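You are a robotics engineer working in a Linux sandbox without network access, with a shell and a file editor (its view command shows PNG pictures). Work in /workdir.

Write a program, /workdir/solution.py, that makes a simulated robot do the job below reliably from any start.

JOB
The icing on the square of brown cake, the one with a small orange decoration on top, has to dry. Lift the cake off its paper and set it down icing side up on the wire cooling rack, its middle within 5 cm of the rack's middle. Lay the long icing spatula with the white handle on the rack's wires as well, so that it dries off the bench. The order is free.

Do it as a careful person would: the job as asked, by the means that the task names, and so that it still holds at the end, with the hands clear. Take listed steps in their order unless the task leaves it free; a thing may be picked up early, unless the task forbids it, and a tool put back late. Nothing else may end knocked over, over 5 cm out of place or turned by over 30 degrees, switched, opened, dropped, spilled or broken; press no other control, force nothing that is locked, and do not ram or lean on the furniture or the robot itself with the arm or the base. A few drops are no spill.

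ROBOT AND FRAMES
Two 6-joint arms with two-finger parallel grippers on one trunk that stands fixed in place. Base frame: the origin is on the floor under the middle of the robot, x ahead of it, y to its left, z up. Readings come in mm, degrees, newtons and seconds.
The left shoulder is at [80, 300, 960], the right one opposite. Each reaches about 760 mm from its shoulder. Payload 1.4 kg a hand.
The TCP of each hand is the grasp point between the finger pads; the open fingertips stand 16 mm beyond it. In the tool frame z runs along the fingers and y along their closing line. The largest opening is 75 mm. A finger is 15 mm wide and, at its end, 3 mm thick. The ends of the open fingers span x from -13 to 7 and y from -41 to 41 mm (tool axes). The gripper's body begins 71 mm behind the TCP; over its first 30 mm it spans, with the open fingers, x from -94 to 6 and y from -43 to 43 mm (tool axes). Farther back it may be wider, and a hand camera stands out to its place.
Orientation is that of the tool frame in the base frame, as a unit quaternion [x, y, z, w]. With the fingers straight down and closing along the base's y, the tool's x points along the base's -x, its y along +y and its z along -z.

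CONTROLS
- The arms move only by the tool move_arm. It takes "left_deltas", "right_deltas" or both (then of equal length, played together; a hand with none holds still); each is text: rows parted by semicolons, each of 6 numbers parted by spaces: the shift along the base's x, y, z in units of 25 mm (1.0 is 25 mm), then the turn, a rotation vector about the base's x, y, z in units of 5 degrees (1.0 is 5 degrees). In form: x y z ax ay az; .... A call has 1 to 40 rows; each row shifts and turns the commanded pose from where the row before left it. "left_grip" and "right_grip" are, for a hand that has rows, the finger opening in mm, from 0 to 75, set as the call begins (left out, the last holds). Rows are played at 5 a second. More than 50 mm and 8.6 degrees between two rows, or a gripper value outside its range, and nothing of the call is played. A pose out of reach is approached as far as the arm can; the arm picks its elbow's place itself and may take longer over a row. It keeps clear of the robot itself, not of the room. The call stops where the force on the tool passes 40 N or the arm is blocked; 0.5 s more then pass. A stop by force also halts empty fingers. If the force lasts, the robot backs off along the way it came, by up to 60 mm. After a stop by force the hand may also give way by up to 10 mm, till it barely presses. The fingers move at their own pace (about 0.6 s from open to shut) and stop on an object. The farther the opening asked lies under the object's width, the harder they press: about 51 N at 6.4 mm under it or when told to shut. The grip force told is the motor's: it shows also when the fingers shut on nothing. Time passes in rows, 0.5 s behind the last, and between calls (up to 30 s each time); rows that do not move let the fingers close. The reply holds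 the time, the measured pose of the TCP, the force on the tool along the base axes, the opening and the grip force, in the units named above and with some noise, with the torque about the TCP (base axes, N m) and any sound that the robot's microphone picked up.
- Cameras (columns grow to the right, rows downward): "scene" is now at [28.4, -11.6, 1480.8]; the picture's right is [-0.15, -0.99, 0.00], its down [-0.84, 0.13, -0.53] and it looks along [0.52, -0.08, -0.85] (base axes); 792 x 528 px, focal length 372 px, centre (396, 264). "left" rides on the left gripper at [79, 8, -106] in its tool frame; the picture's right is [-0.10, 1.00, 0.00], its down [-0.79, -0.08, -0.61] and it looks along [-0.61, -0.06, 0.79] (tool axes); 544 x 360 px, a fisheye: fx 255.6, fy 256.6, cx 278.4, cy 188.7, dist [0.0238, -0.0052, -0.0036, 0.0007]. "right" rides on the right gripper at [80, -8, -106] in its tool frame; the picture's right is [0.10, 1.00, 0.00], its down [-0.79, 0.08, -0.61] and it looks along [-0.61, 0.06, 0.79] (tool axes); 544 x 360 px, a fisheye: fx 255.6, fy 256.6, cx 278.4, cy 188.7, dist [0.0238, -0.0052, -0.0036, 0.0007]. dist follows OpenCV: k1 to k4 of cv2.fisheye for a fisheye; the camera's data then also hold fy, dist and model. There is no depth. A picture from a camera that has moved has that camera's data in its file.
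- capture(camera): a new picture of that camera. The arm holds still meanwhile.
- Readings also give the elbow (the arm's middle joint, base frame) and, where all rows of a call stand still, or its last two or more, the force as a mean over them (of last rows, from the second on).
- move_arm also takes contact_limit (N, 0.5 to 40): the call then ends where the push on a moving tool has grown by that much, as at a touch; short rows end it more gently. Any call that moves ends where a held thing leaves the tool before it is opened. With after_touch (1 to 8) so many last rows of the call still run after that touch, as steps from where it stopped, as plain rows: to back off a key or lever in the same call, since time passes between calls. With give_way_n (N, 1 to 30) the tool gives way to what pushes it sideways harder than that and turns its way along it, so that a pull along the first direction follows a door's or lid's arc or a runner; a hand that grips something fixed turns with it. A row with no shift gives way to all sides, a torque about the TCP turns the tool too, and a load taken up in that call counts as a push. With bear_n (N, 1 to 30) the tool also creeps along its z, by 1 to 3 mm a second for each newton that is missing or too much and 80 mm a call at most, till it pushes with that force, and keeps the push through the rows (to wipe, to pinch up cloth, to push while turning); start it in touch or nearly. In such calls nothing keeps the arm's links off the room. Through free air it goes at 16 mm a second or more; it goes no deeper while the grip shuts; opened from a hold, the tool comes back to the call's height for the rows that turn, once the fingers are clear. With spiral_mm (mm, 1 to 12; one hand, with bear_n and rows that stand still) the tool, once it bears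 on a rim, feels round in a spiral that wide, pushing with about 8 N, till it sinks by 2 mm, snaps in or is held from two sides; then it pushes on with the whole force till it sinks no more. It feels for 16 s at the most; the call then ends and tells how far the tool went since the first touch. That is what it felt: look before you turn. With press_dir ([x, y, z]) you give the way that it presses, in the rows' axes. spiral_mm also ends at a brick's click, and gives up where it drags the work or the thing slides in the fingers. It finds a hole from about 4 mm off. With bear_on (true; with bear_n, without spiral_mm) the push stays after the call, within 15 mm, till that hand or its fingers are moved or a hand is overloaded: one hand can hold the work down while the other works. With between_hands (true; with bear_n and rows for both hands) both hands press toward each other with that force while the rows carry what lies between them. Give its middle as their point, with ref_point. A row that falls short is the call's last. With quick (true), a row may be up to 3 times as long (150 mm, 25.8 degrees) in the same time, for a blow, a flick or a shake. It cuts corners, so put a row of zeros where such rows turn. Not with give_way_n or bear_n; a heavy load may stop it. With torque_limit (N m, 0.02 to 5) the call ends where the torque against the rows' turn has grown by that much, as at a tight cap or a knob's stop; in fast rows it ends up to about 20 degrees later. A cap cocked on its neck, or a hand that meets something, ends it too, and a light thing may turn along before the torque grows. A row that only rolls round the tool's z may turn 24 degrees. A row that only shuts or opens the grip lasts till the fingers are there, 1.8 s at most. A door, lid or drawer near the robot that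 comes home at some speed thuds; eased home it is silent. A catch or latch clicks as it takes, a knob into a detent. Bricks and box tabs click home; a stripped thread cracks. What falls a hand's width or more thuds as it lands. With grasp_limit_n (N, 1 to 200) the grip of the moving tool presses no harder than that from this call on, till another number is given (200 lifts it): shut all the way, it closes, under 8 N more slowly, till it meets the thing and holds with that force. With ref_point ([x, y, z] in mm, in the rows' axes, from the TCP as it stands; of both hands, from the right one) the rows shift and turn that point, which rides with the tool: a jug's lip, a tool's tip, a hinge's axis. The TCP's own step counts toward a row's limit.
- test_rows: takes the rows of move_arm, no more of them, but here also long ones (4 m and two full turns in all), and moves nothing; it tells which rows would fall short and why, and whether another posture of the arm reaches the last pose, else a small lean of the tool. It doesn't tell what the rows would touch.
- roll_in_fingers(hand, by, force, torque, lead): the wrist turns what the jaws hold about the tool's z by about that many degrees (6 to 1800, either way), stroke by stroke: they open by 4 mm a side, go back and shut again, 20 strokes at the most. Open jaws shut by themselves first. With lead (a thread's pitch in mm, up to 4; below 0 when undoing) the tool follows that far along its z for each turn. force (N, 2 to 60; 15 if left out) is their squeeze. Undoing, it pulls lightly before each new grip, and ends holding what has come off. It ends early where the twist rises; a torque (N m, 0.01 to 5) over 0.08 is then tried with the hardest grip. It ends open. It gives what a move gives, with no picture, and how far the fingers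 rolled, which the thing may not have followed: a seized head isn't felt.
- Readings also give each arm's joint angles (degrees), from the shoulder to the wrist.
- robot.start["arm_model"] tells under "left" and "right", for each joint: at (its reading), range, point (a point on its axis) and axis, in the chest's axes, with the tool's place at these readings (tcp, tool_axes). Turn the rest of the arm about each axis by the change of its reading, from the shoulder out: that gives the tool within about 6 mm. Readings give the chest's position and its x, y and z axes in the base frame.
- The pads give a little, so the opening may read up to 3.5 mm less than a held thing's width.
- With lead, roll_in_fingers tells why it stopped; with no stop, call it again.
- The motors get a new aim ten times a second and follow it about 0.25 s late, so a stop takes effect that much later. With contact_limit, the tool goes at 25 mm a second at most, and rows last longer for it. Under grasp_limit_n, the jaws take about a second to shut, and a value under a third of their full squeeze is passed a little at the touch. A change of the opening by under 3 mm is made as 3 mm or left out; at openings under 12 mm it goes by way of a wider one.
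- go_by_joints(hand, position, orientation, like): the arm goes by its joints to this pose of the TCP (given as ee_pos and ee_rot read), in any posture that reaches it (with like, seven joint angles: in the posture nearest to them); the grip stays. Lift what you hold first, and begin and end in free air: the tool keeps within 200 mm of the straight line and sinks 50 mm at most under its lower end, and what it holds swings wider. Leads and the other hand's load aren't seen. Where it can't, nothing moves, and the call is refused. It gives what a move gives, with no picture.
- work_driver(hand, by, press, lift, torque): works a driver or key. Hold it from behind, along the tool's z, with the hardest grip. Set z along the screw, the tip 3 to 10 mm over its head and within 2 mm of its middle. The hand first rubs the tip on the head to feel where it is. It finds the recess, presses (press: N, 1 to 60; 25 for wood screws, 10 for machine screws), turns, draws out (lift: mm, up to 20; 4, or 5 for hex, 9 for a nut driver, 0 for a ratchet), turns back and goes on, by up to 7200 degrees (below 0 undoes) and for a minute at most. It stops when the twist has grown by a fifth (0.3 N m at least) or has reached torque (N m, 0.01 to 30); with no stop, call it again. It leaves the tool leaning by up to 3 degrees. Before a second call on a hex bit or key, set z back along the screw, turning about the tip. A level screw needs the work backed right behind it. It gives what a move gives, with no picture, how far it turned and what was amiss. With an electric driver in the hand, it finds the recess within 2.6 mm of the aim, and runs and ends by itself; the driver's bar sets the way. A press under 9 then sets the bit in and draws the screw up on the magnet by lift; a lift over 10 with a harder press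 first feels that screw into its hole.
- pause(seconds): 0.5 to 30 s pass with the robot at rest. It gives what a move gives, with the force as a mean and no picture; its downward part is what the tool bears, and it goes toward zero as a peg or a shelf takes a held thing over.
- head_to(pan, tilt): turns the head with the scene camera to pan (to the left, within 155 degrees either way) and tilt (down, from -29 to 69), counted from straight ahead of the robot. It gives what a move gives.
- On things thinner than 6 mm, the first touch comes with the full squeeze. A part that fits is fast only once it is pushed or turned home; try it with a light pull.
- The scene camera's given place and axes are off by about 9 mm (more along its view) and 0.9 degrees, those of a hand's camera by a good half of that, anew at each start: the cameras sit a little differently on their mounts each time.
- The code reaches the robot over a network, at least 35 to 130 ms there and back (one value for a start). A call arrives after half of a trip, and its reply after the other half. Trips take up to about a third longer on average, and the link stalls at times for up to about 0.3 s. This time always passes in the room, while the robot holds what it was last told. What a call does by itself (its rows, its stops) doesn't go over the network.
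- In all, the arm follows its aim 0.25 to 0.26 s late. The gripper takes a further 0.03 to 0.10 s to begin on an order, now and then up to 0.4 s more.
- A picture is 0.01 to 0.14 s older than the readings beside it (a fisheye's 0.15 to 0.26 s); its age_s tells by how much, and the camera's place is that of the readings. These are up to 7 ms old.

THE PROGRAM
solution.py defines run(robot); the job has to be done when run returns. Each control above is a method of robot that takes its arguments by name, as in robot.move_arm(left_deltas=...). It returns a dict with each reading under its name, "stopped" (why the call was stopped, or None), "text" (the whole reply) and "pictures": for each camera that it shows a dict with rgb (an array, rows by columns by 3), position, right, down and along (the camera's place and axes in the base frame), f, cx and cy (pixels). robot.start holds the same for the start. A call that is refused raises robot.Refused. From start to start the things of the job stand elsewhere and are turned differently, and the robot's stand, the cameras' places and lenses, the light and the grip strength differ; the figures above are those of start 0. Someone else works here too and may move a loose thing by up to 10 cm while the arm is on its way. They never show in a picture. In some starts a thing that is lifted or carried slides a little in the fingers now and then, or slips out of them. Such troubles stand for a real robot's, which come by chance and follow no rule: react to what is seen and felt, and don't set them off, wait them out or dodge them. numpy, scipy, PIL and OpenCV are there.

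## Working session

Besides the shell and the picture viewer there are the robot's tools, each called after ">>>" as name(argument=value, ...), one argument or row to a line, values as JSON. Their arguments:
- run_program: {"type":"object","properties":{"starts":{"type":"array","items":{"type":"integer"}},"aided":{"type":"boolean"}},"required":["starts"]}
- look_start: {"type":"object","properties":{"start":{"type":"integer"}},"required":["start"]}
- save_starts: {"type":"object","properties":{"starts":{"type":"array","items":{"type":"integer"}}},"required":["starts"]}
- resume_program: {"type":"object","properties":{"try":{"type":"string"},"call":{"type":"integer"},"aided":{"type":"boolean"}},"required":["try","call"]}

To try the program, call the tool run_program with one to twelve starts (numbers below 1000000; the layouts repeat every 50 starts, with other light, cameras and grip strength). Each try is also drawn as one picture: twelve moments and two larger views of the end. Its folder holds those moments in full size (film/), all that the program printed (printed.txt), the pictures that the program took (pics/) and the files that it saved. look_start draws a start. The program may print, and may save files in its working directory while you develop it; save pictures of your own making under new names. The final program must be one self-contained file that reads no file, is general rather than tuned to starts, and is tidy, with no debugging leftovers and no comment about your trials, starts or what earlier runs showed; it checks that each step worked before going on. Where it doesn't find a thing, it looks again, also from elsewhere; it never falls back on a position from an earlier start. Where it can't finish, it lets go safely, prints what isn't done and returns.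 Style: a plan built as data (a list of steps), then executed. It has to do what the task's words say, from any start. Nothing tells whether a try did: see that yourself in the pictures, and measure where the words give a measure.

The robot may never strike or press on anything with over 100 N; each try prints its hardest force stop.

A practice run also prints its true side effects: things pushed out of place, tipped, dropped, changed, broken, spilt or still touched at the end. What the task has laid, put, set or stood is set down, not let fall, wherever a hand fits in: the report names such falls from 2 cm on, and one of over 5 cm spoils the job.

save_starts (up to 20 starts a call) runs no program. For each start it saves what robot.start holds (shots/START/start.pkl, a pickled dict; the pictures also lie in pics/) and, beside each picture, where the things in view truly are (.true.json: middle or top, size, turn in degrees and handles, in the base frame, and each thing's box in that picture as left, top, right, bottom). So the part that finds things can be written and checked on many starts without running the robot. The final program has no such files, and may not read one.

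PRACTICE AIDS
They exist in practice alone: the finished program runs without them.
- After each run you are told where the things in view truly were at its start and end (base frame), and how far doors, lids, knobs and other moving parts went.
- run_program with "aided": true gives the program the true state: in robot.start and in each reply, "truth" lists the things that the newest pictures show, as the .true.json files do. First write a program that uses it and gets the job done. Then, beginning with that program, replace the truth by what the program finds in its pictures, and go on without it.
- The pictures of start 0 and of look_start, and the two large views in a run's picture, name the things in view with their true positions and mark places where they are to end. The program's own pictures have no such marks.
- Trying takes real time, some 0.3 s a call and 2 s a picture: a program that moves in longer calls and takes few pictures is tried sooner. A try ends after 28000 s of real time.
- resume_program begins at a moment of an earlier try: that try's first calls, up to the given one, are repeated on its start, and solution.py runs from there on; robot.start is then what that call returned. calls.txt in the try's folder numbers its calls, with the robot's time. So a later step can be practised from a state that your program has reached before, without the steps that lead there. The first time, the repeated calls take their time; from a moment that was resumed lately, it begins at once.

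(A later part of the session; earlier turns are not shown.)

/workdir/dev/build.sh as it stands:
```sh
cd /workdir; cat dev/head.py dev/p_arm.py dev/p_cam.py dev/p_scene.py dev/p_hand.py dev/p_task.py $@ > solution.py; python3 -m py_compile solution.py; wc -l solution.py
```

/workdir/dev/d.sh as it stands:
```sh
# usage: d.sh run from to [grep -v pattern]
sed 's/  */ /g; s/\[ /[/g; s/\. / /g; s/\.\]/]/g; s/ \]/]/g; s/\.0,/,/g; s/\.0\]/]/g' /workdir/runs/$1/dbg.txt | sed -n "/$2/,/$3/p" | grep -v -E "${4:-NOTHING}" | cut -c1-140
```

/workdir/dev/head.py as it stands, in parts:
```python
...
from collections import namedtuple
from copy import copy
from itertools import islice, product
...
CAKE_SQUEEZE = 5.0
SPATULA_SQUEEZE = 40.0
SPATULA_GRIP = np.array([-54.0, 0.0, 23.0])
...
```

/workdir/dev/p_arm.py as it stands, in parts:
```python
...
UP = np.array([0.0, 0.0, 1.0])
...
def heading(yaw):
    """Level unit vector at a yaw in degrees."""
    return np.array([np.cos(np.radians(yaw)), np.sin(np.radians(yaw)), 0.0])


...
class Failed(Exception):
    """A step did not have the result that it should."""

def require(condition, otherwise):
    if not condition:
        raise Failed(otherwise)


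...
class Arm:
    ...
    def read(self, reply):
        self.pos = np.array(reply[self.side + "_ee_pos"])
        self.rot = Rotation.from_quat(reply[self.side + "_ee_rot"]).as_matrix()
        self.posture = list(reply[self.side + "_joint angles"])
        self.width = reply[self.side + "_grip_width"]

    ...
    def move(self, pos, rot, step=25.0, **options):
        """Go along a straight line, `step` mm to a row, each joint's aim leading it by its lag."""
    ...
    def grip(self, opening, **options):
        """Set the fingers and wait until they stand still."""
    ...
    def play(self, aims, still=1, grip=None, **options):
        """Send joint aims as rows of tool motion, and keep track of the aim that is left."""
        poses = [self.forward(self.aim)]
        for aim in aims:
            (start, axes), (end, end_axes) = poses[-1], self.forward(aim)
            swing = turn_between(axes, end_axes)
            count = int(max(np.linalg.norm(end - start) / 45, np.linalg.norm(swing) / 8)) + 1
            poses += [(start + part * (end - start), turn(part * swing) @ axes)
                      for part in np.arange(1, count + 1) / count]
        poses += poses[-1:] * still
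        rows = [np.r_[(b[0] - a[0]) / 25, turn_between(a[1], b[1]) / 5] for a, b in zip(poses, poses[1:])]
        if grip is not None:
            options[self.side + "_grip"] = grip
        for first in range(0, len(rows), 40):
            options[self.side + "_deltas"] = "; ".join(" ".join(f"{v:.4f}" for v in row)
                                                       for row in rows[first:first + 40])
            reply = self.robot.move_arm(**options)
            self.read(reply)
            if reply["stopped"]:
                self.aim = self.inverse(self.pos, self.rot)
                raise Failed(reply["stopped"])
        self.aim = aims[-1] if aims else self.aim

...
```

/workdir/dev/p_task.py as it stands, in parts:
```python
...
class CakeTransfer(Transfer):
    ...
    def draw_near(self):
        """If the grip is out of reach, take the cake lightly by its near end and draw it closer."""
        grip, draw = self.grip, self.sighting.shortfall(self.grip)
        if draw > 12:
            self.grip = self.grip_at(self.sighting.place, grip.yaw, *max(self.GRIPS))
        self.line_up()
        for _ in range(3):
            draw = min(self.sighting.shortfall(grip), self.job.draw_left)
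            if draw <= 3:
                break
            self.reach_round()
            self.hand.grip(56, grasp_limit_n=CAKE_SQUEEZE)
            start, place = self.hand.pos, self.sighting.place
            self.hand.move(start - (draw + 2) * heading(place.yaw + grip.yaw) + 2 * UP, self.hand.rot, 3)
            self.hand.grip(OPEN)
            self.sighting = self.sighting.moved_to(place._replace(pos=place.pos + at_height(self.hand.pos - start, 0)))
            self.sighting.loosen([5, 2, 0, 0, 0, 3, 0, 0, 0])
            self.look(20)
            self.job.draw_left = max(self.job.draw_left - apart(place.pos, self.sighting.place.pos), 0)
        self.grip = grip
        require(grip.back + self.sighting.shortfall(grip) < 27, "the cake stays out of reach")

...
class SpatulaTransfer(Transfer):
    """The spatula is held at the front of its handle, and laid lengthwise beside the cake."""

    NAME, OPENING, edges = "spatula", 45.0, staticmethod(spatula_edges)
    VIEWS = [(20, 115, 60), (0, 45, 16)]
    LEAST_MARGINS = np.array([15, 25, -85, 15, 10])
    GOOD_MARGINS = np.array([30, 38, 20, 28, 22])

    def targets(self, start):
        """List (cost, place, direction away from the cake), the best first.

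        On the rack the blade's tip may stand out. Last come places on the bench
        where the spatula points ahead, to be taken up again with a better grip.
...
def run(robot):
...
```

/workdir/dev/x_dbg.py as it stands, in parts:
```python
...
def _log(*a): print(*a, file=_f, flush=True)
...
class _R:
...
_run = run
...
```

```bash
cd /workdir; sh dev/d.sh 013_start27 ^CHOOSE_WAY ^GIVE_UP | head -60; sh dev/d.sh 013_start6 ^CHOOSE_WAY ^LET_GO | head -50
```

```text
CHOOSE_WAY call 17 {'cake': [773, 303, 925], 'tula': [408, -333, 915]}
 way left Grip(at=array([0 , 0 , 29.7]), yaw=0, pitch=58, back=14) ['[610.5 -4 918] -29 s1.00']
DRAW_NEAR call 17 
 mv 18 l [710.8 293.3 927.1] err [-0.7 0.4 1.4] [-0 0.1 -0.1] el 59.6 w 75.0 0.14
 look 19 0.91 [771.1 304.1 897.1 0 -0.1 11.2 0.7 -0.6 -2] rel [-61.8 1.6 31.5] [773, 303, 925]
 mv 20 l [711.2 292.3 927.7] err [-0.5 -0.5 1.2] [-0.1 -0.1 0.1] el 59.3 w 75.0 0.11
 look 21 0.91 [771.5 301.7 897.3 0 -0.1 11.2 0.6 -0.6 -2] rel [-61.5 2.1 31.6] [773, 303, 925]
 mv 22 l [711.6 289.9 927.9] err [-0.8 1.4 1.4] [0 -0.1 0] el 59.3 w 75.0 0.16
 look 23 0.90 [771.1 301.1 897.2 0 -0.1 11.2 0.5 -0.6 -2] rel [-61 2.1 32.2] [773, 303, 925]
 mv 24 l [711.2 289.2 927.7] err [-0.4 1.7 1.7] [0.1 -0.1 0.1] el 59.3 w 75.0 0.22
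 look 25 0.91 [770.8 301 897.1 0 -0.1 11.2 0.5 -0.6 -2] rel [-60.8 1.8 32.3] [773, 303, 925]
 mv 26 l [710.9 289.1 927.7] err [-0.1 1.1 1.7] [0 -0.2 -0.1] el 59.3 w 75.0 0.26
 look 27 0.89 [770.9 301 897.2 0 -0.1 11.2 0.5 -0.6 -2] rel [-61 1.1 32.3] [773, 303, 925]
 mv 28 l [725.7 292.1 926.8] err [-1.1 1.1 1.9] [-0 -0.4 0.3] el 51.7 w 75.0 0.24
 look 29 0.93 [770.4 303.8 897 0 -0.1 11.3 0.2 -0.6 -2.2] rel [-47 -1.4 31.7] [773, 303, 925]
 mv 30 l [747.9 299.3 926.7] err [-1.1 -0.6 2.3] [-0.2 -0.4 0.1] el 33.1 w 75.0 0.26
 look 31 0.85 [770.2 303.8 897.3 0 -0.1 11.3 0.2 -0.5 -2.2] rel [-23.9 -0.4 31.7] [773, 303, 925]
 STOP stopped in row 3 (left hand): the held thing left the tool; the commanded pose is now the measured one
FAILED
GIVE_UP call 32 {'cake': [775, 303, 925], 'tula': [408, -333, 915]}
CHOOSE_WAY call 50 {'cake': [775, 303, 925], 'tula': [408, -333, 915]}
 way left Grip(at=array([0 , 0 , 29.7]), yaw=0, pitch=58, back=14) ['[612 -5.5 918] -29 s1.00']
DRAW_NEAR call 50 
 mv 51 l [714 293.1 926.6] err [0.8 0.7 2.1] [-0 -0.1 -0] el 57.9 w 75.0 0.19
 look 52 0.90 [773.8 304.5 896.9 0 -0.1 11 0.8 -0.4 -1.9] rel [-59.9 0.8 31.9] [775, 303, 925]
 mv 53 l [728.6 295.7 926.5] err [0.9 -0.3 2.9] [-0.1 -0.4 0.2] el 49.3 w 75.0 0.21
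 look 54 0.90 [773.5 304.1 897 0 -0.1 11 0.9 -0.4 -1.8] rel [-44.8 -0.1 32.5] [775, 303, 925]
 mv 55 l [747.9 299.1 926.6] err [1.1 0.3 2.6] [0 -0.5 0.1] el 31.8 w 75.0 0.21
 look 56 0.81 [772.3 304.2 897.6 0 -0.1 11.1 0.8 -0.3 -1.8] rel [-23.7 -0.2 31.6] [775, 303, 925]
 STOP stopped in row 3 (left hand): the held thing left the tool; the commanded pose is now the measured one
FAILED
GIVE_UP call 57 {'cake': [777, 303, 925], 'tula': [408, -333, 915]}
CHOOSE_WAY call 75 {'cake': [776, 303, 925], 'tula': [408, -333, 915]}
 way left Grip(at=array([0 , 0 , 29.7]), yaw=0, pitch=58, back=14) ['[612 -6.5 918] -29 s1.00']
DRAW_NEAR call 75 
 mv 76 l [716.1 293.3 931.3] err [1.4 0.6 4.8] [-0.1 -0.4 0.1] el 60.1 w 75.0 0.31
 mv 77 l [715.5 293 929.3] err [-1.1 -2 -3.1] [-0 0.2 -0.3] el 61.8 w 75.0 0.25
 mv 78 l [716.2 294 931.4] err [0.4 0.4 0.8] [0.3 -0.1 0.1] el 60.3 w 75.0 0.27
 look 79 0.92 [775.9 304.8 896.9 0 -0.1 11.1 0.8 -0.4 -1.9] rel [-60.1 1.2 35.4] [776, 303, 925]
 mv 80 l [715.9 293.1 932.1] err [-1.7 -2.3 -2] [-0 0.7 -0.4] el 60.3 w 75.0 0.21
 look 81 0.89 [775.8 302 897.4 0 -0.1 11.2 0.6 -0.3 -1.9] rel [-62.6 1 32.8] [776, 303, 925]
 mv 82 l [715.9 290.1 932.5] err [-0.8 0.3 -1.5] [-0.1 0.5 0.1] el 60.3 w 75.0 0.22
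 look 83 0.89 [775.9 301.2 897.4 0 -0.1 11.2 0.6 -0.3 -1.9] rel [-61.7 1.3 33.7] [776, 303, 925]
 mv 84 l [716 289.3 932.6] err [-0.1 0.5 -0.3] [0.2 -0 -0] el 60.4 w 75.0 0.23
 look 85 0.91 [775.7 301.1 897.4 0 -0.1 11.2 0.6 -0.3 -1.9] rel [-60.7 0.5 35] [776, 303, 925]
 mv 86 l [730.5 292.1 931.6] err [0.4 0.1 2.7] [0.2 -0.3 0.2] el 52.0 w 75.0 0.26
 look 87 0.91 [774.9 304.3 896.9 0 -0.1 11.4 0.3 -0.2 -2.1] rel [-45.5 -3.1 37.5] [776, 303, 925]
 mv 88 l [755.3 300.3 931.2] err [0.9 -0.2 3.2] [-0.1 -0.3 0.3] el 30.5 w 75.0 0.27
 look 89 0.77 [774.3 304.6 897.4 0 -0.1 11.5 0.2 -0.2 -2.1] rel [-18.6 -0.8 37.1] [776, 303, 925]
 STOP stopped in row 3 (left hand): the held thing left the tool; the commanded pose is now the measured one
FAILED
GIVE_UP call 90 {'cake': [779, 304, 925], 'tula': [408, -333, 915]}
CHOOSE_WAY call 108 {'cake': [779, 304, 925], 'tula': [408, -333, 915]}
 way left Grip(at=array([0 , 0 , 29.7]), yaw=0, pitch=58, back=14) ['[612 -6.5 918] -29 s1.00']
DRAW_NEAR call 108 
 mv 109 l [719.5 293.9 930.7] err [-0.2 0.2 -0.5] [0 0.2 0] el 59.2 w 75.0 0.23
 look 110 0.93 [778.9 305.1 896.8 0 -0.1 11 0.8 -0.2 -1.9] rel [-60.5 0.6 33.5] [779, 304, 925]
 mv 111 l [733.6 296.3 931] err [0.2 -0.4 2.4] [0 -0.2 0.2] el 50.4 w 75.0 0.26
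 look 112 0.92 [778.7 304.8 896.8 0 -0.1 11 0.8 -0.3 -1.9] rel [-45.7 -0.2 36.7] [779, 304, 925]
 mv 113 l [755 300.2 931] err [0.8 0 3] [0 -0.4 0.2] el 29.9 w 75.0 0.28
CHOOSE_WAY call 17 {'cake': [773, 353, 925], 'tula': [570, -346, 915]}
 way left Grip(at=array([0 , 0 , 34.3]), yaw=0, pitch=60, back=18) ['[672.1 -45 918] -29 s1.00']
DRAW_NEAR call 17 
 mv 18 l [712.2 344.7 932] err [-1.1 -3 1.1] [-0.3 0.1 -0.2] el 63.2 w 75.0 0.14
 look 19 0.92 [771.6 357.5 897.3 -0.1 -0.1 11.4 -2.4 -1.1 1.4] rel [-62.4 -3.5 36] [773, 353, 925]
 mv 20 l [711.7 345.4 932.4] err [1 -1 3] [-0.1 -0.1 -0.1] el 62.6 w 75.0 0.17
 look 21 0.90 [771.8 357.4 897.4 -0.1 -0.1 11.4 -2.5 -1 1.4] rel [-60.4 -1.1 38.2] [773, 353, 925]
 mv 22 l [711.9 345.4 932.5] err [0.4 -1.2 1.2] [0 -0.1 -0.1] el 62.9 w 75.0 0.21
 look 23 0.91 [771.7 357.6 896.9 -0.1 -0.1 11.4 -2.6 -1 1.5] rel [-60.8 -1.5 37] [773, 353, 925]
 mv 24 l [711.8 345.6 932] err [-0.2 -1 -0.2] [0 -0 0.1] el 63.1 w 75.0 0.26
 look 25 0.94 [771.7 357.7 897.2 -0.1 -0.1 11.3 -2.6 -1 1.5] rel [-61.4 -1.1 34.8] [773, 353, 925]
REACH_ROUND call 25 {'cake': [773, 353, 925], 'tula': [570, -346, 915]}
 mv 26 l [726.5 348.7 931.3] err [-1 -0.2 2.2] [-0.1 -0.1 0.3] el 55.5 w 75.0 0.29
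 look 27 0.91 [771.6 357.9 897.6 -0.1 -0.1 11.3 -2.6 -1 1.5] rel [-46.9 -0.2 36.1] [773, 353, 925]
 mv 28 l [753.9 354.3 931.8] err [-0.4 0.3 1.9] [-0 -0.2 0.3] el 32.1 w 75.0 0.30
 look 29 0.80 [771.6 357.5 897 -0.1 -0.1 11.4 -2.4 -0.8 1.6] rel [-18.3 0.7 36.8] [773, 353, 925]
TAKE call 29 {'cake': [773, 353, 925], 'tula': [570, -346, 915]}
 grip (42,) 54.9
LIFT call 32 {'cake': [774, 354, 925], 'tula': [570, -346, 915]}
 mv 33 l [741.2 351.4 976.2] err [0.2 -1 -6.2] [-0.1 0.8 -0.4] el 29.9 w 50.4 0.29
CARRY call 33 {'cake': [760, 353, 957], 'tula': [570, -346, 915]}
 mv 34 l [653.8 -34.7 976.2] err [-3.6 -1.7 -1.4] [0.3 0.4 -0.2] el 32.7 w 50.1 0.17
CHECK_RACK call 34 {'cake': [669, -49, 962], 'tula': [570, -346, 915]}
 rack [674.5 -52 918] 119 s0.54
SET_DOWN call 35 {'cake': [669, -49, 962], 'tula': [570, -346, 915]}
 mv 36 l [656.4 -36.2 949.2] err [2.2 -0.8 4.9] [-0.3 -0.6 0.1] el 37.7 w 50.4 0.17
 mv 37 l [656.4 -36.2 945.2] err [3.5 -1.7 8.4] [-0.7 -1.3 0] el 39.3 w 50.4 0.17
 mv 38 l [656.4 -36.2 941.2] err [3.6 -1.1 12.8] [-0.8 -1.5 -0.1] el 40.3 w 50.4 0.17
LET_GO call 38 {'cake': [677, -53, 943], 'tula': [570, -346, 915]}
```

```bash
cd /workdir; python3 - <<'E'
import re
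p='dev/p_task.py'; s=open(p).read()
s=s.replace("VIEWS = [(20, 115, 60), (0, 45, 16)]","VIEWS = [(20, 115), (0, 70), (0, 45)]")
s=s.replace("""            self.hand.grip(56, grasp_limit_n=CAKE_SQUEEZE)
            start, place = self.hand.pos, self.sighting.place
            self.hand.move(start - (draw + 2) * heading(place.yaw + grip.yaw) + 2 * UP, self.hand.rot, 3)
""","""            start, place = self.hand.pos, self.sighting.place
            with suppress(Slipped):
                self.hand.grip(40, grasp_limit_n=DRAW_SQUEEZE)
                self.hand.move(start - (draw + 2) * heading(place.yaw + grip.yaw) + 2 * UP, self.hand.rot, 3)
""")
open(p,'w').write(s)
p='dev/p_arm.py'; s=open(p).read()
s=s.replace('''def require(''','''class Slipped(Failed):
    """A held thing has left the fingers."""


def require(''')
s=s.replace('''raise Failed(reply["stopped"])''','''raise (Slipped if "left the tool" in reply["stopped"] else Failed)(reply["stopped"])''')
open(p,'w').write(s)
p='dev/head.py'; s=open(p).read()
s=s.replace("from copy import copy","from contextlib import suppress\nfrom copy import copy")
s=s.replace("SPATULA_SQUEEZE =","DRAW_SQUEEZE = 3.0\nSPATULA_SQUEEZE =")
open(p,'w').write(s)
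E
sh dev/build.sh dev/x_dbg.py; python3 dev/t19.py
```

```text
1076 solution.py
6 l p58 h30 draw 10 miss 0 0.8s | r -54.0 (0, 51) 10 2 -1->-8 [ 743. -148.] [ -4. -30.   0.] [ 16.  74. -33.  31.  12.] 2.8s
8 l p58 h30 draw 14 miss 0 0.3s | r -54.0 (0, 51) 10 2 -20->-16 [683. -62.] [ -8. -29.   0.] [ 16.  74. -33.  38.  17.] 2.3s
12 l p56 h25 draw 20 miss 0 0.4s | r -54.0 (0, 44) 10 2 3->-61 [ 522. -139.] [-26. -15.   0.] [35. 40. 35. 30. 20.] 1.2s
14 l p56 h25 draw 20 miss 0 0.4s | r -54.0 (0, 51) 0 2 17->17 [685.  14.] [  9. -29.   0.] [15. 37. 55. 27. 53.] 1.2s
15 l p60 h34 draw 15 miss 57 then r p56 draw 0 3.5s | r -54.0 (0, 35) 0 2 -3->-15 [ 640. -254.] [ -8. -29.   0.] [35. 40. 35. 29. 21.] 1.1s
16 l p56 h25 draw 0 miss 0 0.3s | r -54.0 (0, 51) 0 2 -7->-36 [ 598. -111.] [-18. -24.   0.] [ 16.  74. -33.  38.  25.] 4.4s
22 l p56 h25 draw 20 miss 0 0.3s | r -54.0 (0, 51) 0 2 3->-39 [ 609. -143.] [-19. -23.   0.] [ 16.  74. -33.  37.  26.] 4.4s
24 l p56 h25 draw 20 miss 0 0.3s | r -54.0 (0, 51) -10 2 -2->68 [645. -85.] [ 28. -11.   0.] [20. 42.  8. 32. 27.] 2.1s
27 l p56 h25 draw 20 miss 0 0.3s | r -54.0 (180, 51) 0 2 -100->-92 [529. -23.] [-30.   1.   0.] [41. 39. 22. 27. 25.] 1.7s
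28 l p56 h25 draw 20 miss 0 0.3s | r -54.0 (0, 35) 10 2 -14->-48 [543. -76.] [-22. -20.   0.] [35. 40. 35. 33. 19.] 1.0s
30 l p56 h25 draw 0 miss 0 0.3s | r -54.0 (0, 44) 0 2 -11->-31 [ 592. -112.] [-15. -26.   0.] [ 16.  74. -33.  42.  22.] 3.8s
31 l p58 h30 draw 14 miss 0 0.3s | r -54.0 (0, 51) 0 2 -8->6 [676.  -9.] [  3. -30.   0.] [ 32.  85. -58.  30.  36.] 3.2s
34 l p60 h34 draw 0 miss 23 1.2s | r -54.0 (0, 35) 0 2 3->9 [ 680. -191.] [  5. -30.   0.] [35. 40. 35. 42. 36.] 1.0s
```

>>> run_program(
  starts=[6,8,15,27,34,24],
  aided=true,
)

```text
start 6: the program crashed; ended at 92 s after 62 calls; force stops 0; side effects: icing spatula is still touched; picture: runs/014_start6/film.png
truly, at the start (base frame, mm): pumpkin cake middle [773.0, 353.0, 925.0]; cooling rack top [666.0, -46.0, 918.0], turned 118.0 degrees; icing spatula middle [570.0, -346.0, 915.0], turned -1.0 degrees; flour sack middle [455.0, 540.0, 553.0], turned -90.0 degrees; cooling rack middle [666.0, -46.0, 909.0], turned 118.0 degrees
truly, at the end (base frame, mm): pumpkin cake middle [676.0, -54.0, 942.0]; cooling rack top [666.0, -46.0, 918.0], turned 118.0 degrees; icing spatula middle [570.0, -346.0, 915.0], turned -1.0 degrees; cooling rack middle [666.0, -46.0, 909.0], turned 118.0 degrees; cinnamon roll middle [502.0, 739.0, 929.0]
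Traceback (most recent call last):
  File "solution.py", line 1076, in run
    def run(robot): _run(_R(robot))
                    ~~~~^^^^^^^^^^^
  File "solution.py", line 1027, in run
    if not all(perform(robot, getattr(transfer, step)) for step in task.steps):
           ~~~^^^^^^^^^^^^^^^^^^^^^^^^^^^^^^^^^^^^^^^^^^^^^^^^^^^^^^^^^^^^^^^^
  File "solution.py", line 1027, in <genexpr>
    if not all(perform(robot, getattr(transfer, step)) for step in task.steps):
               ~~~~~~~^^^^^^^^^^^^^^^^^^^^^^^^^^^^^^^^
  File "solution.py", line 1056, in perform
    ok = _perform(robot, action)
  File "solution.py", line 1010, in perform
    action()
    ~~~~~~^^
  File "solution.py", line 990, in take
    self.close(0, SPATULA_SQUEEZE, (17, 33))
    ~~~~~~~~~~^^^^^^^^^^^^^^^^^^^^^^^^^^^^^^
  File "solution.py", line 777, in close
    self.held_width, self.hand.load = self.hand.width, self.WEIGHT
                                                       ^^^^^^^^^^^
AttributeError: 'SpatulaTransfer' object has no attribute 'WEIGHT'

start 8: the program crashed; ended at 129 s after 92 calls; force stops 0; side effects: icing spatula is still touched; picture: runs/014_start8/film.png
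truly, at the start (base frame, mm): pumpkin cake middle [773.0, 403.0, 925.0]; cooling rack top [621.0, 49.0, 918.0], turned 110.0 degrees; icing spatula middle [552.0, -288.0, 915.0], turned -20.0 degrees; cooling rack middle [621.0, 49.0, 909.0], turned 110.0 degrees
truly, at the end (base frame, mm): pumpkin cake middle [620.0, 34.0, 942.0]; cooling rack top [621.0, 49.0, 918.0], turned 110.0 degrees; icing spatula middle [552.0, -288.0, 915.0], turned -20.0 degrees; cooling rack middle [621.0, 49.0, 909.0], turned 110.0 degrees; cinnamon roll middle [502.0, 789.0, 929.0]
Traceback (most recent call last):
  File "solution.py", line 1076, in run
    def run(robot): _run(_R(robot))
                    ~~~~^^^^^^^^^^^
  File "solution.py", line 1027, in run
    if not all(perform(robot, getattr(transfer, step)) for step in task.steps):
           ~~~^^^^^^^^^^^^^^^^^^^^^^^^^^^^^^^^^^^^^^^^^^^^^^^^^^^^^^^^^^^^^^^^
  File "solution.py", line 1027, in <genexpr>
    if not all(perform(robot, getattr(transfer, step)) for step in task.steps):
               ~~~~~~~^^^^^^^^^^^^^^^^^^^^^^^^^^^^^^^^
  File "solution.py", line 1056, in perform
    ok = _perform(robot, action)
  File "solution.py", line 1010, in perform
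    action()
    ~~~~~~^^
  File "solution.py", line 990, in take
    self.close(0, SPATULA_SQUEEZE, (17, 33))
    ~~~~~~~~~~^^^^^^^^^^^^^^^^^^^^^^^^^^^^^^
  File "solution.py", line 777, in close
    self.held_width, self.hand.load = self.hand.width, self.WEIGHT
                                                       ^^^^^^^^^^^
AttributeError: 'SpatulaTransfer' object has no attribute 'WEIGHT'

start 15: the program crashed; ended at 220 s after 150 calls; force stops 0; side effects: icing spatula is still touched; picture: runs/014_start15/film.png
truly, at the start (base frame, mm): pumpkin cake middle [773.0, 203.0, 925.0]; cooling rack top [663.0, -167.0, 918.0], turned 165.0 degrees; icing spatula middle [570.0, -402.0, 915.0], turned -3.0 degrees; cinnamon roll middle [502.0, 589.0, 929.0]; flour sack middle [455.0, 390.0, 553.0], turned -90.0 degrees; cooling rack middle [663.0, -167.0, 909.0], turned 165.0 degrees
truly, at the end (base frame, mm): pumpkin cake middle [615.0, -125.0, 942.0]; cooling rack top [663.0, -167.0, 918.0], turned 165.0 degrees; icing spatula middle [570.0, -401.0, 915.0], turned -2.0 degrees; cooling rack middle [663.0, -167.0, 909.0], turned 165.0 degrees; cinnamon roll middle [502.0, 589.0, 929.0]; cinnamon roll middle [505.0, 733.0, 929.0]
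carry: the cake has slipped out of the fingers
draw_near: the hand's camera does not show the cake where it was
draw_near: the hand's camera does not show the cake where it was
reach_round: the hand's camera does not show the cake where it was
reach_round: the hand's camera does not show the cake where it was
Traceback (most recent call last):
  File "solution.py", line 1076, in run
    def run(robot): _run(_R(robot))
                    ~~~~^^^^^^^^^^^
  File "solution.py", line 1027, in run
    if not all(perform(robot, getattr(transfer, step)) for step in task.steps):
           ~~~^^^^^^^^^^^^^^^^^^^^^^^^^^^^^^^^^^^^^^^^^^^^^^^^^^^^^^^^^^^^^^^^
  File "solution.py", line 1027, in <genexpr>
    if not all(perform(robot, getattr(transfer, step)) for step in task.steps):
               ~~~~~~~^^^^^^^^^^^^^^^^^^^^^^^^^^^^^^^^
  File "solution.py", line 1056, in perform
    ok = _perform(robot, action)
  File "solution.py", line 1010, in perform
    action()
    ~~~~~~^^
  File "solution.py", line 990, in take
    self.close(0, SPATULA_SQUEEZE, (17, 33))
    ~~~~~~~~~~^^^^^^^^^^^^^^^^^^^^^^^^^^^^^^
  File "solution.py", line 777, in close
    self.held_width, self.hand.load = self.hand.width, self.WEIGHT
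                                                       ^^^^^^^^^^^
AttributeError: 'SpatulaTransfer' object has no attribute 'WEIGHT'

start 27: the program ran to its end; ended at 197 s after 105 calls; force stops 0; side effects: none; picture: runs/014_start27/film.png
truly, at the start (base frame, mm): pumpkin cake middle [773.0, 303.0, 925.0]; cooling rack top [619.0, -11.0, 918.0], turned 94.0 degrees; icing spatula middle [408.0, -333.0, 915.0], turned -100.0 degrees; flour sack middle [455.0, 490.0, 553.0], turned -90.0 degrees; cooling rack middle [619.0, -11.0, 909.0], turned 94.0 degrees; cinnamon roll middle [502.0, 689.0, 929.0]
truly, at the end (base frame, mm): pumpkin cake middle [616.0, -9.0, 942.0]; cooling rack top [619.0, -11.0, 918.0], turned 94.0 degrees; icing spatula middle [408.0, -333.0, 915.0], turned -100.0 degrees; cinnamon roll middle [502.0, 689.0, 929.0]
measure: the hand's camera does not show the spatula where it was
measure: the hand's camera does not show the spatula where it was
measure: the hand's camera does not show the spatula where it was
measure: the hand's camera does not show the spatula where it was
measure: the hand's camera does not show the spatula where it was
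done: the cake stands icing side up on the middle of the rack
NOT done: the spatula lies on the rack's wires

start 34: the program crashed; ended at 108 s after 67 calls; force stops 0; side effects: icing spatula is still touched; picture: runs/014_start34/film.png
truly, at the start (base frame, mm): pumpkin cake middle [773.0, 303.0, 925.0]; cooling rack top [666.0, -102.0, 918.0], turned -171.0 degrees; icing spatula middle [665.0, -316.0, 915.0], turned 3.0 degrees; flour sack middle [455.0, 490.0, 553.0], turned -90.0 degrees; cooling rack middle [666.0, -102.0, 909.0], turned -171.0 degrees; cinnamon roll middle [502.0, 689.0, 929.0]
truly, at the end (base frame, mm): pumpkin cake middle [663.0, -90.0, 942.0]; cooling rack top [666.0, -102.0, 918.0], turned -171.0 degrees; icing spatula middle [665.0, -316.0, 915.0], turned 4.0 degrees; cooling rack middle [666.0, -102.0, 909.0], turned -171.0 degrees; cinnamon roll middle [502.0, 689.0, 929.0]; crumpled rag middle [984.0, -138.0, 916.0], its own corners [[1027.0, -47.0, 901.0], [951.0, -135.0, 901.0], [926.0, -226.0, 901.0], [1080.0, -168.0, 902.0]], 38% lying open
measure: the right camera does not show the fingers
Traceback (most recent call last):
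  File "solution.py", line 1076, in run
    def run(robot): _run(_R(robot))
                    ~~~~^^^^^^^^^^^
  File "solution.py", line 1027, in run
    if not all(perform(robot, getattr(transfer, step)) for step in task.steps):
           ~~~^^^^^^^^^^^^^^^^^^^^^^^^^^^^^^^^^^^^^^^^^^^^^^^^^^^^^^^^^^^^^^^^
  File "solution.py", line 1027, in <genexpr>
    if not all(perform(robot, getattr(transfer, step)) for step in task.steps):
               ~~~~~~~^^^^^^^^^^^^^^^^^^^^^^^^^^^^^^^^
  File "solution.py", line 1056, in perform
    ok = _perform(robot, action)
  File "solution.py", line 1010, in perform
    action()
    ~~~~~~^^
  File "solution.py", line 990, in take
    self.close(0, SPATULA_SQUEEZE, (17, 33))
    ~~~~~~~~~~^^^^^^^^^^^^^^^^^^^^^^^^^^^^^^
  File "solution.py", line 777, in close
    self.held_width, self.hand.load = self.hand.width, self.WEIGHT
                                                       ^^^^^^^^^^^
AttributeError: 'SpatulaTransfer' object has no attribute 'WEIGHT'

start 24: the program crashed; ended at 99 s after 65 calls; force stops 0; side effects: icing spatula is still touched; picture: runs/014_start24/film.png
truly, at the start (base frame, mm): pumpkin cake middle [773.0, 303.0, 925.0]; cooling rack top [562.0, -51.0, 918.0], turned -100.0 degrees; icing spatula middle [657.0, -295.0, 915.0], turned -2.0 degrees; cooling rack middle [562.0, -51.0, 909.0], turned -100.0 degrees; flour sack middle [455.0, 490.0, 553.0], turned -90.0 degrees; icing crumb middle [686.0, 501.0, 901.0], turned -10.0 degrees; cinnamon roll middle [502.0, 689.0, 929.0]
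truly, at the end (base frame, mm): pumpkin cake middle [569.0, -49.0, 942.0]; icing spatula middle [657.0, -295.0, 915.0], turned -2.0 degrees; cooling rack middle [562.0, -51.0, 909.0], turned -100.0 degrees; cinnamon roll middle [502.0, 689.0, 929.0]; crumpled rag middle [984.0, -138.0, 916.0], its own corners [[1027.0, -47.0, 901.0], [951.0, -135.0, 901.0], [926.0, -226.0, 901.0], [1080.0, -168.0, 902.0]], 38% lying open
Traceback (most recent call last):
  File "solution.py", line 1076, in run
    def run(robot): _run(_R(robot))
                    ~~~~^^^^^^^^^^^
  File "solution.py", line 1027, in run
    if not all(perform(robot, getattr(transfer, step)) for step in task.steps):
           ~~~^^^^^^^^^^^^^^^^^^^^^^^^^^^^^^^^^^^^^^^^^^^^^^^^^^^^^^^^^^^^^^^^
  File "solution.py", line 1027, in <genexpr>
    if not all(perform(robot, getattr(transfer, step)) for step in task.steps):
               ~~~~~~~^^^^^^^^^^^^^^^^^^^^^^^^^^^^^^^^
  File "solution.py", line 1056, in perform
    ok = _perform(robot, action)
  File "solution.py", line 1010, in perform
    action()
    ~~~~~~^^
  File "solution.py", line 990, in take
    self.close(0, SPATULA_SQUEEZE, (17, 33))
    ~~~~~~~~~~^^^^^^^^^^^^^^^^^^^^^^^^^^^^^^
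  File "solution.py", line 777, in close
    self.held_width, self.hand.load = self.hand.width, self.WEIGHT
                                                       ^^^^^^^^^^^
AttributeError: 'SpatulaTransfer' object has no attribute 'WEIGHT'
```

```bash
cd /workdir; python3 - <<'E'
p='dev/p_task.py'; s=open(p).read()
s=s.replace('NAME, OPENING, edges = "spatula", 45.0,','NAME, WEIGHT, OPENING, edges = "spatula", 0.9, 45.0,')
open(p,'w').write(s)
p='dev/x_dbg.py'; s=open(p).read()
s=s.replace("def run(robot): _run(_R(robot))","""def run(robot):
    try: _run(_R(robot))
    except Exception as e:
        import traceback; _log(traceback.format_exc()); print('CRASH', repr(e))""")
open(p,'w').write(s)
E
sh dev/build.sh dev/x_dbg.py; python3 -m pyflakes solution.py 2>&1 | head -3; sh dev/d.sh 014_start15 ^DRAW_NEAR ^GIVE_UP | head -64
```

```text
1079 solution.py
python3.13: No module named pyflakes
DRAW_NEAR call 17 
 mv 18 l [710.9 190.3 933.5] err [-0.3 1.8 1.7] [-0.1 -0.1 0.1] el 54.4 w 75.0 0.06
 look 19 0.92 [771.4 201 898.5 -0 -0.1 10 1.5 0.1 1.1] rel [-61.3 1.8 36.7] [773, 203, 925]
 mv 20 l [711.3 190.4 933.8] err [-0.7 0.7 0.7] [0.1 -0.1 0.2] el 54.4 w 75.0 0.06
 look 21 0.94 [771.4 199.8 898.5 -0 -0.1 10 1.4 0.1 1.1] rel [-61.3 2 36] [773, 203, 925]
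 mv 22 l [711.2 189.2 933.7] err [0.4 0.2 0.6] [-0.2 -0.1 0.2] el 53.8 w 75.0 0.08
 look 23 0.92 [771.3 198.6 898.5 -0 -0.1 10 1.3 0.1 1.2] rel [-60.3 1.2 35.9] [773, 203, 925]
 mv 24 l [711.2 188.1 933.7] err [-0.2 0.2 -0.4] [-0 0.1 -0.1] el 53.8 w 75.0 0.09
 look 25 0.93 [771 198.2 898.7 -0 -0.1 9.9 1.2 0.1 1.2] rel [-60.8 0.6 34.7] [773, 203, 925]
 mv 26 l [725.7 190.2 932.9] err [1 -1 2.5] [-0.2 -0.1 -0.1] el 43.5 w 75.0 0.11
 look 27 0.92 [771 200.4 898.7 -0 -0.1 10 1 0.1 0.9] rel [-45.6 -3.3 36.7] [773, 203, 925]
 mv 28 l [741.5 195.2 933] err [-0.3 -2.4 2.7] [-0.2 0 0.2] el 28.4 w 75.0 0.20
 look 29 0.86 [771.1 201.3 899 -0 -0.1 10 0.8 0.2 0.9] rel [-30.9 -3.2 36.7] [773, 203, 925]
 grip (40,) 57.4
 mv 33 l [726.4 190.2 937.7] err [1.5 0.3 -4] [-0.1 0.1 -0.1] el 44.7 w 57.4 0.24
 grip (75,) 75.0
 look 36 0.77 [759.5 198.1 899.2 -0 -0 12.1 0.9 0.3 1] rel [-32.3 -0.1 33.8] [762, 202, 925]
 mv 37 l [738 193.5 933.5] err [-0 -2.8 0.7] [-0.3 -0.3 -0.2] el 32.0 w 75.0 0.24
 look 38 0.79 [759.2 197.4 898.8 -0 -0 11.9 0.9 0.4 1.1] rel [-22.1 -2.1 35.4] [762, 202, 925]
 grip (40,) 60.7
 mv 41 l [732.1 189.5 936.2] err [3 -0.2 -0.5] [0 -0.4 0] el 37.3 w 60.7 0.25
 grip (75,) 74.8
 look 44 0.80 [758.3 196.3 899.3 0 -0 12.5 0.8 0.5 1.1] rel [-23.9 -0.7 33.4] [761, 200, 925]
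REACH_ROUND call 44 {'cake': [761, 200, 925], 'tula': [570, -402, 915]}
 mv 45 l [738.8 192 933.6] err [1.3 0.8 2.1] [-0 -0.3 0.3] el 30.1 w 74.8 0.23
 look 46 0.86 [758.5 196.8 899.3 -0 -0 12.3 0.8 0.6 1] rel [-18.8 0 36.4] [761, 200, 925]
TAKE call 46 {'cake': [761, 200, 925], 'tula': [570, -402, 915]}
 grip (42,) 55.0
LIFT call 48 {'cake': [762, 200, 925], 'tula': [570, -402, 915]}
 mv 49 l [723.3 189.1 978.6] err [-0 -1.6 -6] [0.1 0.7 -0] el 29.5 w 51.5 0.18
CARRY call 49 {'cake': [745, 197, 957], 'tula': [570, -402, 915]}
 mv 50 l [604.4 -118.7 978.6] err [-0.6 -1.2 -0.9] [-0.1 0.5 -0] el 30.0 w 48.0 0.16
FAILED
GIVE_UP call 50 {'cake': [624, -132, 962], 'tula': [570, -402, 915]}
DRAW_NEAR call 64 
 mv 65 r [569.4 -94.4 932.7] err [-1 -0.8 -0.9] [-0.3 0.2 -0.1] el 57.4 w 75.0 0.34
 look 66 0.63 [618.9 -132.2 908.2 -0 0.1 141.9 0.3 -0.5 -0.3] rel [62.6 2.1 23.6] [615, -125, 942]
 mv 67 r [570.9 -94.5 934.2] err [-0.7 -0.9 1.5] [-0 -0.1 -0.3] el 55.5 w 75.0 0.34
 look 68 0.59 [618.9 -132.2 908.2 -0 0.1 141.9 0.3 -0.5 -0.3] rel [61 1.1 27.5] [615, -125, 942]
FAILED
GIVE_UP call 68 {'cake': [615, -125, 942], 'tula': [570, -402, 915]}
DRAW_NEAR call 82 
 mv 83 r [571.3 -97.2 931] err [-1.8 -1.4 -2.9] [-0.1 0.2 -0.1] el 57.4 w 75.0 0.26
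 look 84 0.67 [619.2 -132.9 905.7 -0 0 141.9 -0.5 -0.4 0.2] rel [60.3 3.7 22.4] [615, -125, 942]
 mv 85 r [571.2 -95.3 931.7] err [-1.2 0.5 1.4] [0.1 0.1 0.2] el 53.9 w 75.0 0.23
 look 86 0.56 [619.2 -132.9 905.7 -0 0 141.9 -0.5 -0.4 0.2] rel [62.2 0.4 27.4] [615, -125, 942]
FAILED
GIVE_UP call 86 {'cake': [615, -125, 942], 'tula': [570, -402, 915]}
DRAW_NEAR call 100 
 mv 101 r [567.9 -95.4 932.9] err [-1.1 1.3 -4.3] [-0.3 0.4 0.3] el 59.1 w 75.0 0.10
 mv 102 r [568.3 -95.9 934.7] err [-0.1 1.9 0.1] [0.1 0.1 -0] el 57.7 w 75.0 0.17
 look 103 0.61 [619 -131.5 909.1 -0 0.1 142.5 -0.1 -0.9 -0.9] rel [63.1 1.1 25.8] [615, -125, 942]
 mv 104 r [570.6 -94.4 935.1] err [-0.2 0.9 2.5] [0.1 -0.4 0] el 55.7 w 75.0 0.22
 look 105 0.62 [619.7 -132.4 908.8 -0 0.1 142.4 -0.3 -0.9 -0.7] rel [62.7 -0.7 28.9] [615, -125, 942]
REACH_ROUND call 105 {'cake': [615, -125, 942], 'tula': [570, -402, 915]}
 mv 106 r [583.2 -104.3 933.7] err [0.9 2.4 2.6] [0.2 -0.6 -0.1] el 52.9 w 75.0 0.30
 look 107 0.56 [619.7 -132.4 908.8 -0 0.1 142.4 -0.3 -0.9 -0.7] rel [46.8 -2.4 27.6] [615, -125, 942]
FAILED
GIVE_UP call 107 {'cake': [615, -125, 942], 'tula': [570, -402, 915]}
DRAW_NEAR call 121 
 mv 122 r [570.4 -96.3 932.1] err [-0.3 -1.4 -2.8] [-0.4 0.1 -0.1] el 56.4 w 75.0 0.24
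 look 123 0.66 [619.4 -131.9 908.3 -0 0.1 142 -0.7 -0.5 -0.4] rel [59.9 3.5 21] [615, -125, 942]
 mv 124 r [571.4 -94.3 934.3] err [-0.5 0.8 -0.3] [-0.3 -0.3 0] el 52.7 w 75.0 0.16
 look 125 0.63 [620 -131.1 909.1 -0 0.1 141.9 -0.7 -0.5 -0.4] rel [61.8 0.8 25] [615, -125, 942]
```

```bash
cd /workdir; sh dev/d.sh 014_start27 ^LET_GO ^GIVE_UP | head -24; sh dev/d.sh 014_start34 ^LET_GO ^GIVE_UP | tail -8; ls runs/014_start27/pics | grep png | tr '\n' ' '
```

```text
LET_GO call 42 {'cake': [615, -8, 942], 'tula': [408, -333, 915]}
 grip (np.float64(75.0),) 75.0
 mv 46 l [607.7 -2.4 989.4] err [-0.4 -0.3 -2.9] [0.1 0.2 -0.1] el 65.7 w 75.0 0.21
SURVEY call 46 {'cake': [616, -9, 942], 'tula': [408, -333, 915]}
 mv 47 l [607.3 -2.7 1050] err [-0.9 0.6 1.8] [-0.1 -0.5 -0] el 49.0 w 75.0 0.21
 mv 48 l [240 460 1050] err [-2.5 -0.1 0.1] [-0.2 0.4 0.1] el 95.8 w 75.0 0.09
 rack [612 -5.5 918] 94 s0.80
 cake [604.2 -1.7 918] 151 s1.03
 spat [402.5 -321.5 900] -100 s0.84
CHOOSE_HAND call 50 {'cake': [616, -9, 942], 'tula': [408, -333, 915]}
 way right Grip(at=array([-54., 0., 23]), yaw=180, pitch=51, back=0.0) ['[479.4 -29.8 918] 274 s1.00', '[509.3 -27.7 918] 274 s1.00']
MEASURE call 50 
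 mv 51 r [411.9 -268.3 1050] err [13.5 -3.7 -1.9] [-1 -3.3 0] el 75.6 w 75.0 0.14
 mv 52 r [411.9 -268.3 993] err [-0.5 -1.1 0] [-0.3 -0.1 -0.1] el 90.2 w 75.0 0.14
 look 53 0.49 [402.5 -321.5 900 0 0 -100 0 0 0] rel [-52.9 -0.3 93] [408, -333, 915]
FAILED
GIVE_UP call 53 {'cake': [616, -9, 942], 'tula': [408, -333, 915]}
CHOOSE_HAND call 39 {'cake': [663, -90, 942], 'tula': [665, -316, 915]}
 way right Grip(at=array([-54., 0., 23]), yaw=0, pitch=35, back=0.0) ['[678.8 -214.5 918] 9 s1.00', '[674.1 -184.9 918] 9 s1.00']
MEASURE call 39 
 mv 40 r [590.1 -314.4 1050] err [0.5 0.8 -0.5] [0.2 -0.1 -0.1] el 22.9 w 75.1 0.26
 mv 41 r [590.1 -314.4 1038] err [-1.2 -2.5 -7.9] [-0 1.3 -0.4] el 35.6 w 75.1 0.16
 mv 42 r [590.6 -313.4 1041] err [-0.4 -0.9 0.8] [-0.1 0.2 -0] el 31.0 w 75.1 0.19
FAILED
GIVE_UP call 43 {'cake': [663, -90, 942], 'tula': [665, -316, 915]}
000_left.png 000_right.png 000_scene.png 010_scene.png 014_left.png 015_scene.png 017_left.png 019_left.png 020_scene.png 022_left.png 024_left.png 027_left.png 030_left.png 037_left.png 040_left.png 047_scene.png 062_scene.png 066_right.png 076_scene.png 080_right.png 090_scene.png 094_right.png 103_scene.png 107_right.png 116_scene.png 120_right.png 129_scene.png 
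```

```bash
cd /workdir; cat dev/mont.py; ls runs/014_start34/pics | grep right.png | tr '\n' ' '; ls runs/014_start15/pics | grep right.png | tr '\n' ' '; R34=$(ls runs/014_start34/pics/*right.png | sed -n 2p); R15=$(ls runs/014_start15/pics/*right.png | sed -n 3p); R15b=$(ls runs/014_start15/pics/*right.png | sed -n 6p); python3 dev/mont.py runs/014_start27/pics/066_right.png $R34 $R15 $R15b
```

```text
import sys,glob
from PIL import Image, ImageDraw
def mont(files,out='dev/v.png',cols=3,size=(544,360)):
    rows=(len(files)+cols-1)//cols
    W=Image.new('RGB',(size[0]*cols,size[1]*rows))
    for i,f in enumerate(files):
        a=Image.open(f).convert('RGB')
        if 'left' in f or 'right' in f: a=a.rotate(180)
        a=a.resize(size,Image.LANCZOS); ImageDraw.Draw(a).text((3,3),f.replace('runs/','').replace('/pics',''),fill=(0,255,0))
        W.paste(a,(size[0]*(i%cols),size[1]*(i//cols)))
    W.save(out)
if __name__=='__main__': mont(sys.argv[1:],size=(450,300))
000_right.png 054_right.png 069_right.png 072_right.png 075_right.png 078_right.png 000_right.png 075_right.png 079_right.png 082_right.png 097_right.png 101_right.png 103_right.png 118_right.png 123_right.png 125_right.png 128_right.png 141_right.png 145_right.png 147_right.png 149_right.png 163_right.png 166_right.png 168_right.png 171_right.png 
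```

View /workdir/dev/v.png

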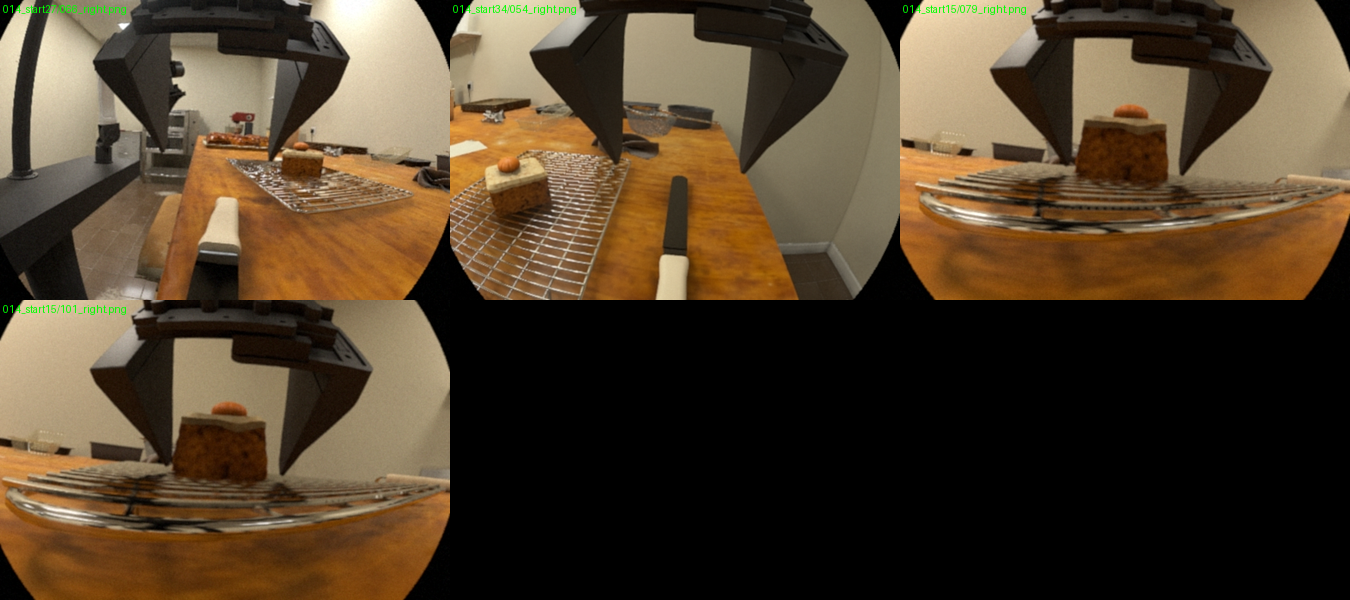

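```bash
cd /workdir; cat runs/014_start34/pics/054_right.json | head -c 900; echo; sed -n 50,58p runs/014_start34/calls.txt | cut -c1-200; cat dev/t11.py dev/t9.py | head -60
```

```text
{"position": [464.4, -328.8, 1084.2], "right": [-0.1333, 0.9895, -0.0564], "down": [0.293, 0.0937, 0.9515], "along": [0.9468, 0.1104, -0.3024], "f": 255.6, "cx": 278.4, "cy": 188.7, "fy": 256.6, "dist": [0.0238, -0.0052, -0.0036, 0.0007], "model": "fisheye", "age_s": 0.173}
50 86.6 s go_by_joints
51 86.7 s capture
52 91.8 s move_arm
53 93.2 s move_arm
54 94.8 s move_arm
55 95.0 s capture
56 95.2 s capture
57 97.2 s move_arm
58 97.3 s capture
from t7 import *
for n,E,T,D in logs('007'):
    if not n.endswith('8'): continue
    sp=[t for t in E['scene']['truth'] if t['name']=='icing spatula'][0]; u=heading(sp['yaw']); w=heading(sp['yaw']+90); c=at_height(sp['centre'],900)
    m=calib(E['r75'])[0]; ims=[]
    for tag in ('side','spat50','spat0'):
        e=E[tag]; v=handview(e)
        X,Z=np.meshgrid(np.arange(-190,190,.3),np.arange(50,-30,-.3))
        W=c+X[...,None]*u+(Z[...,None]*UP if tag=='side' else (Z[...,None]-10)*w+np.interp(X,[-165,-25,10,165],[12,26,1,20])[...,None]*UP)
        im=sample(v.rgb,v.project(((W-e['pos'])@e['rot'])@turn(m.mean[3:]).T+m.mean[:3]))
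        for x in range(-180,190,20):
            for z in range(-20,50,10): cv2.circle(im,(int((x+190)/.3),int((50-z)/.3)),3 if x==0 or z==(0 if tag=='side' else 10) else 1,(0,255,0),-1)
        ims.append(im)
grid(ims,1)
from t7 import *
from scipy.optimize import least_squares
S=np.array([39,33.3,41.5,32,0,-3,52,15.5,9.5])
def setshape(S):
    lib.CAKE_HALF=(S[0],S[1]); lib.CAKE_HEIGHT=S[2]; lib.CRUMB_HEIGHT=S[3]; lib.DOFF=np.array([S[4],S[5],0]); lib.DECORATION_HEIGHT=S[6]; lib.DECORATION_RADII=(S[7],S[7],S[8])
data=[(n,E,T,calib(E['cake150'])[0]) for n,E,T,D in logs()]
for it in range(3):
  setshape(S); obs=[]
  for n,E,T,m in data:
    tc=np.array(T['pumpkin cake']['centre']); tc[2]=901
    est=Estimate(np.zeros(6),[8,8,10,3,3,3])
    for i,tag in enumerate([t for t in E if t.startswith('cake') and t!='cake130']):
        e=E[tag]; v=handview(e)
        def pr(p,P,e=e,v=v,m=m,tc=tc):
            W=P@turn([0,0,10.5]).T+tc; L=((W-e['pos'])@e['rot']-p[:3])@turn(p[3:]); return v.project(L@turn(m.mean[3:]).T+m.mean[:3])
        def ed(p,e=e,v=v,m=m,tc=tc):
            eye=e['rot']@(turn(p[3:])@(v.position-m.mean[:3])+p[:3])+e['pos']; return cake_edges((eye-tc)@turn([0,0,10.5]))
        est.loosen([2,2,2,.7,.7,.7]); est.fit(v.rgb,ed,pr,50 if i==0 else 16,0)
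        if it==2 and (tag=='cake100' or n[-2:] in('17','26')): print(n,tag,est.mean.round(1),round(est.share,2))
        if tag in('cake170','cake150','cake100'):
            o=Outline(ed(est.mean),lambda P:pr(est.mean,P)); off,cl=o.offsets(v.rgb,4)
            cnt=[max(1,round(np.linalg.norm(k.end-k.start)/3)) for k in ed(est.mean)]
            def pts(S):
                setshape(S); ee=ed(est.mean)
                return np.concatenate([k.start+(k.end-k.start)*((np.arange(c)+.5)/c)[:,None] for k,c in zip(ee,cnt)])
            JS=np.array([np.sum((pr(est.mean,pts(S+d))-o.pixels)*o.normals,1)/.01 for d in .01*np.eye(9)]).T; setshape(S)
            JP=np.array([np.sum((pr(est.mean+d,o.points)-o.pixels)*o.normals,1)/.01 for d in .01*np.eye(6)]).T
            w=cl/((.45+1.3*o.slack)**2+off**2)/4
            obs.append((n,JS,JP,off,w,est.mean.copy()))
  N=9+6*len(obs); H=np.zeros((N,N)); g=np.zeros(N); H[:9,:9]+=np.eye(9)*.3
  for k,(n,JS,JP,off,w,mu) in enumerate(obs):
    ix=np.r_[0:9,9+6*k:15+6*k]; J=np.c_[JS,JP]; H[np.ix_(ix,ix)]+=J.T@(J*w[:,None]); g[ix]+=J.T@(w*off)
    a=ix[9:]; P=1/np.array([12,8,6,5,5,5.])**2; H[a,a]+=P; g[a]-=P*mu
    if k and obs[k-1][0]==n:
        P=1/np.array([2,2,1,.5,.5,.5])**2; b=a-6; d=mu-obs[k-1][5]; H[a,a]+=P;H[b,b]+=P;H[a,b]-=P;H[b,a]-=P; g[a]-=P*d; g[b]+=P*d
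  S=S+np.linalg.solve(H,g)[:9]; print(S)
```

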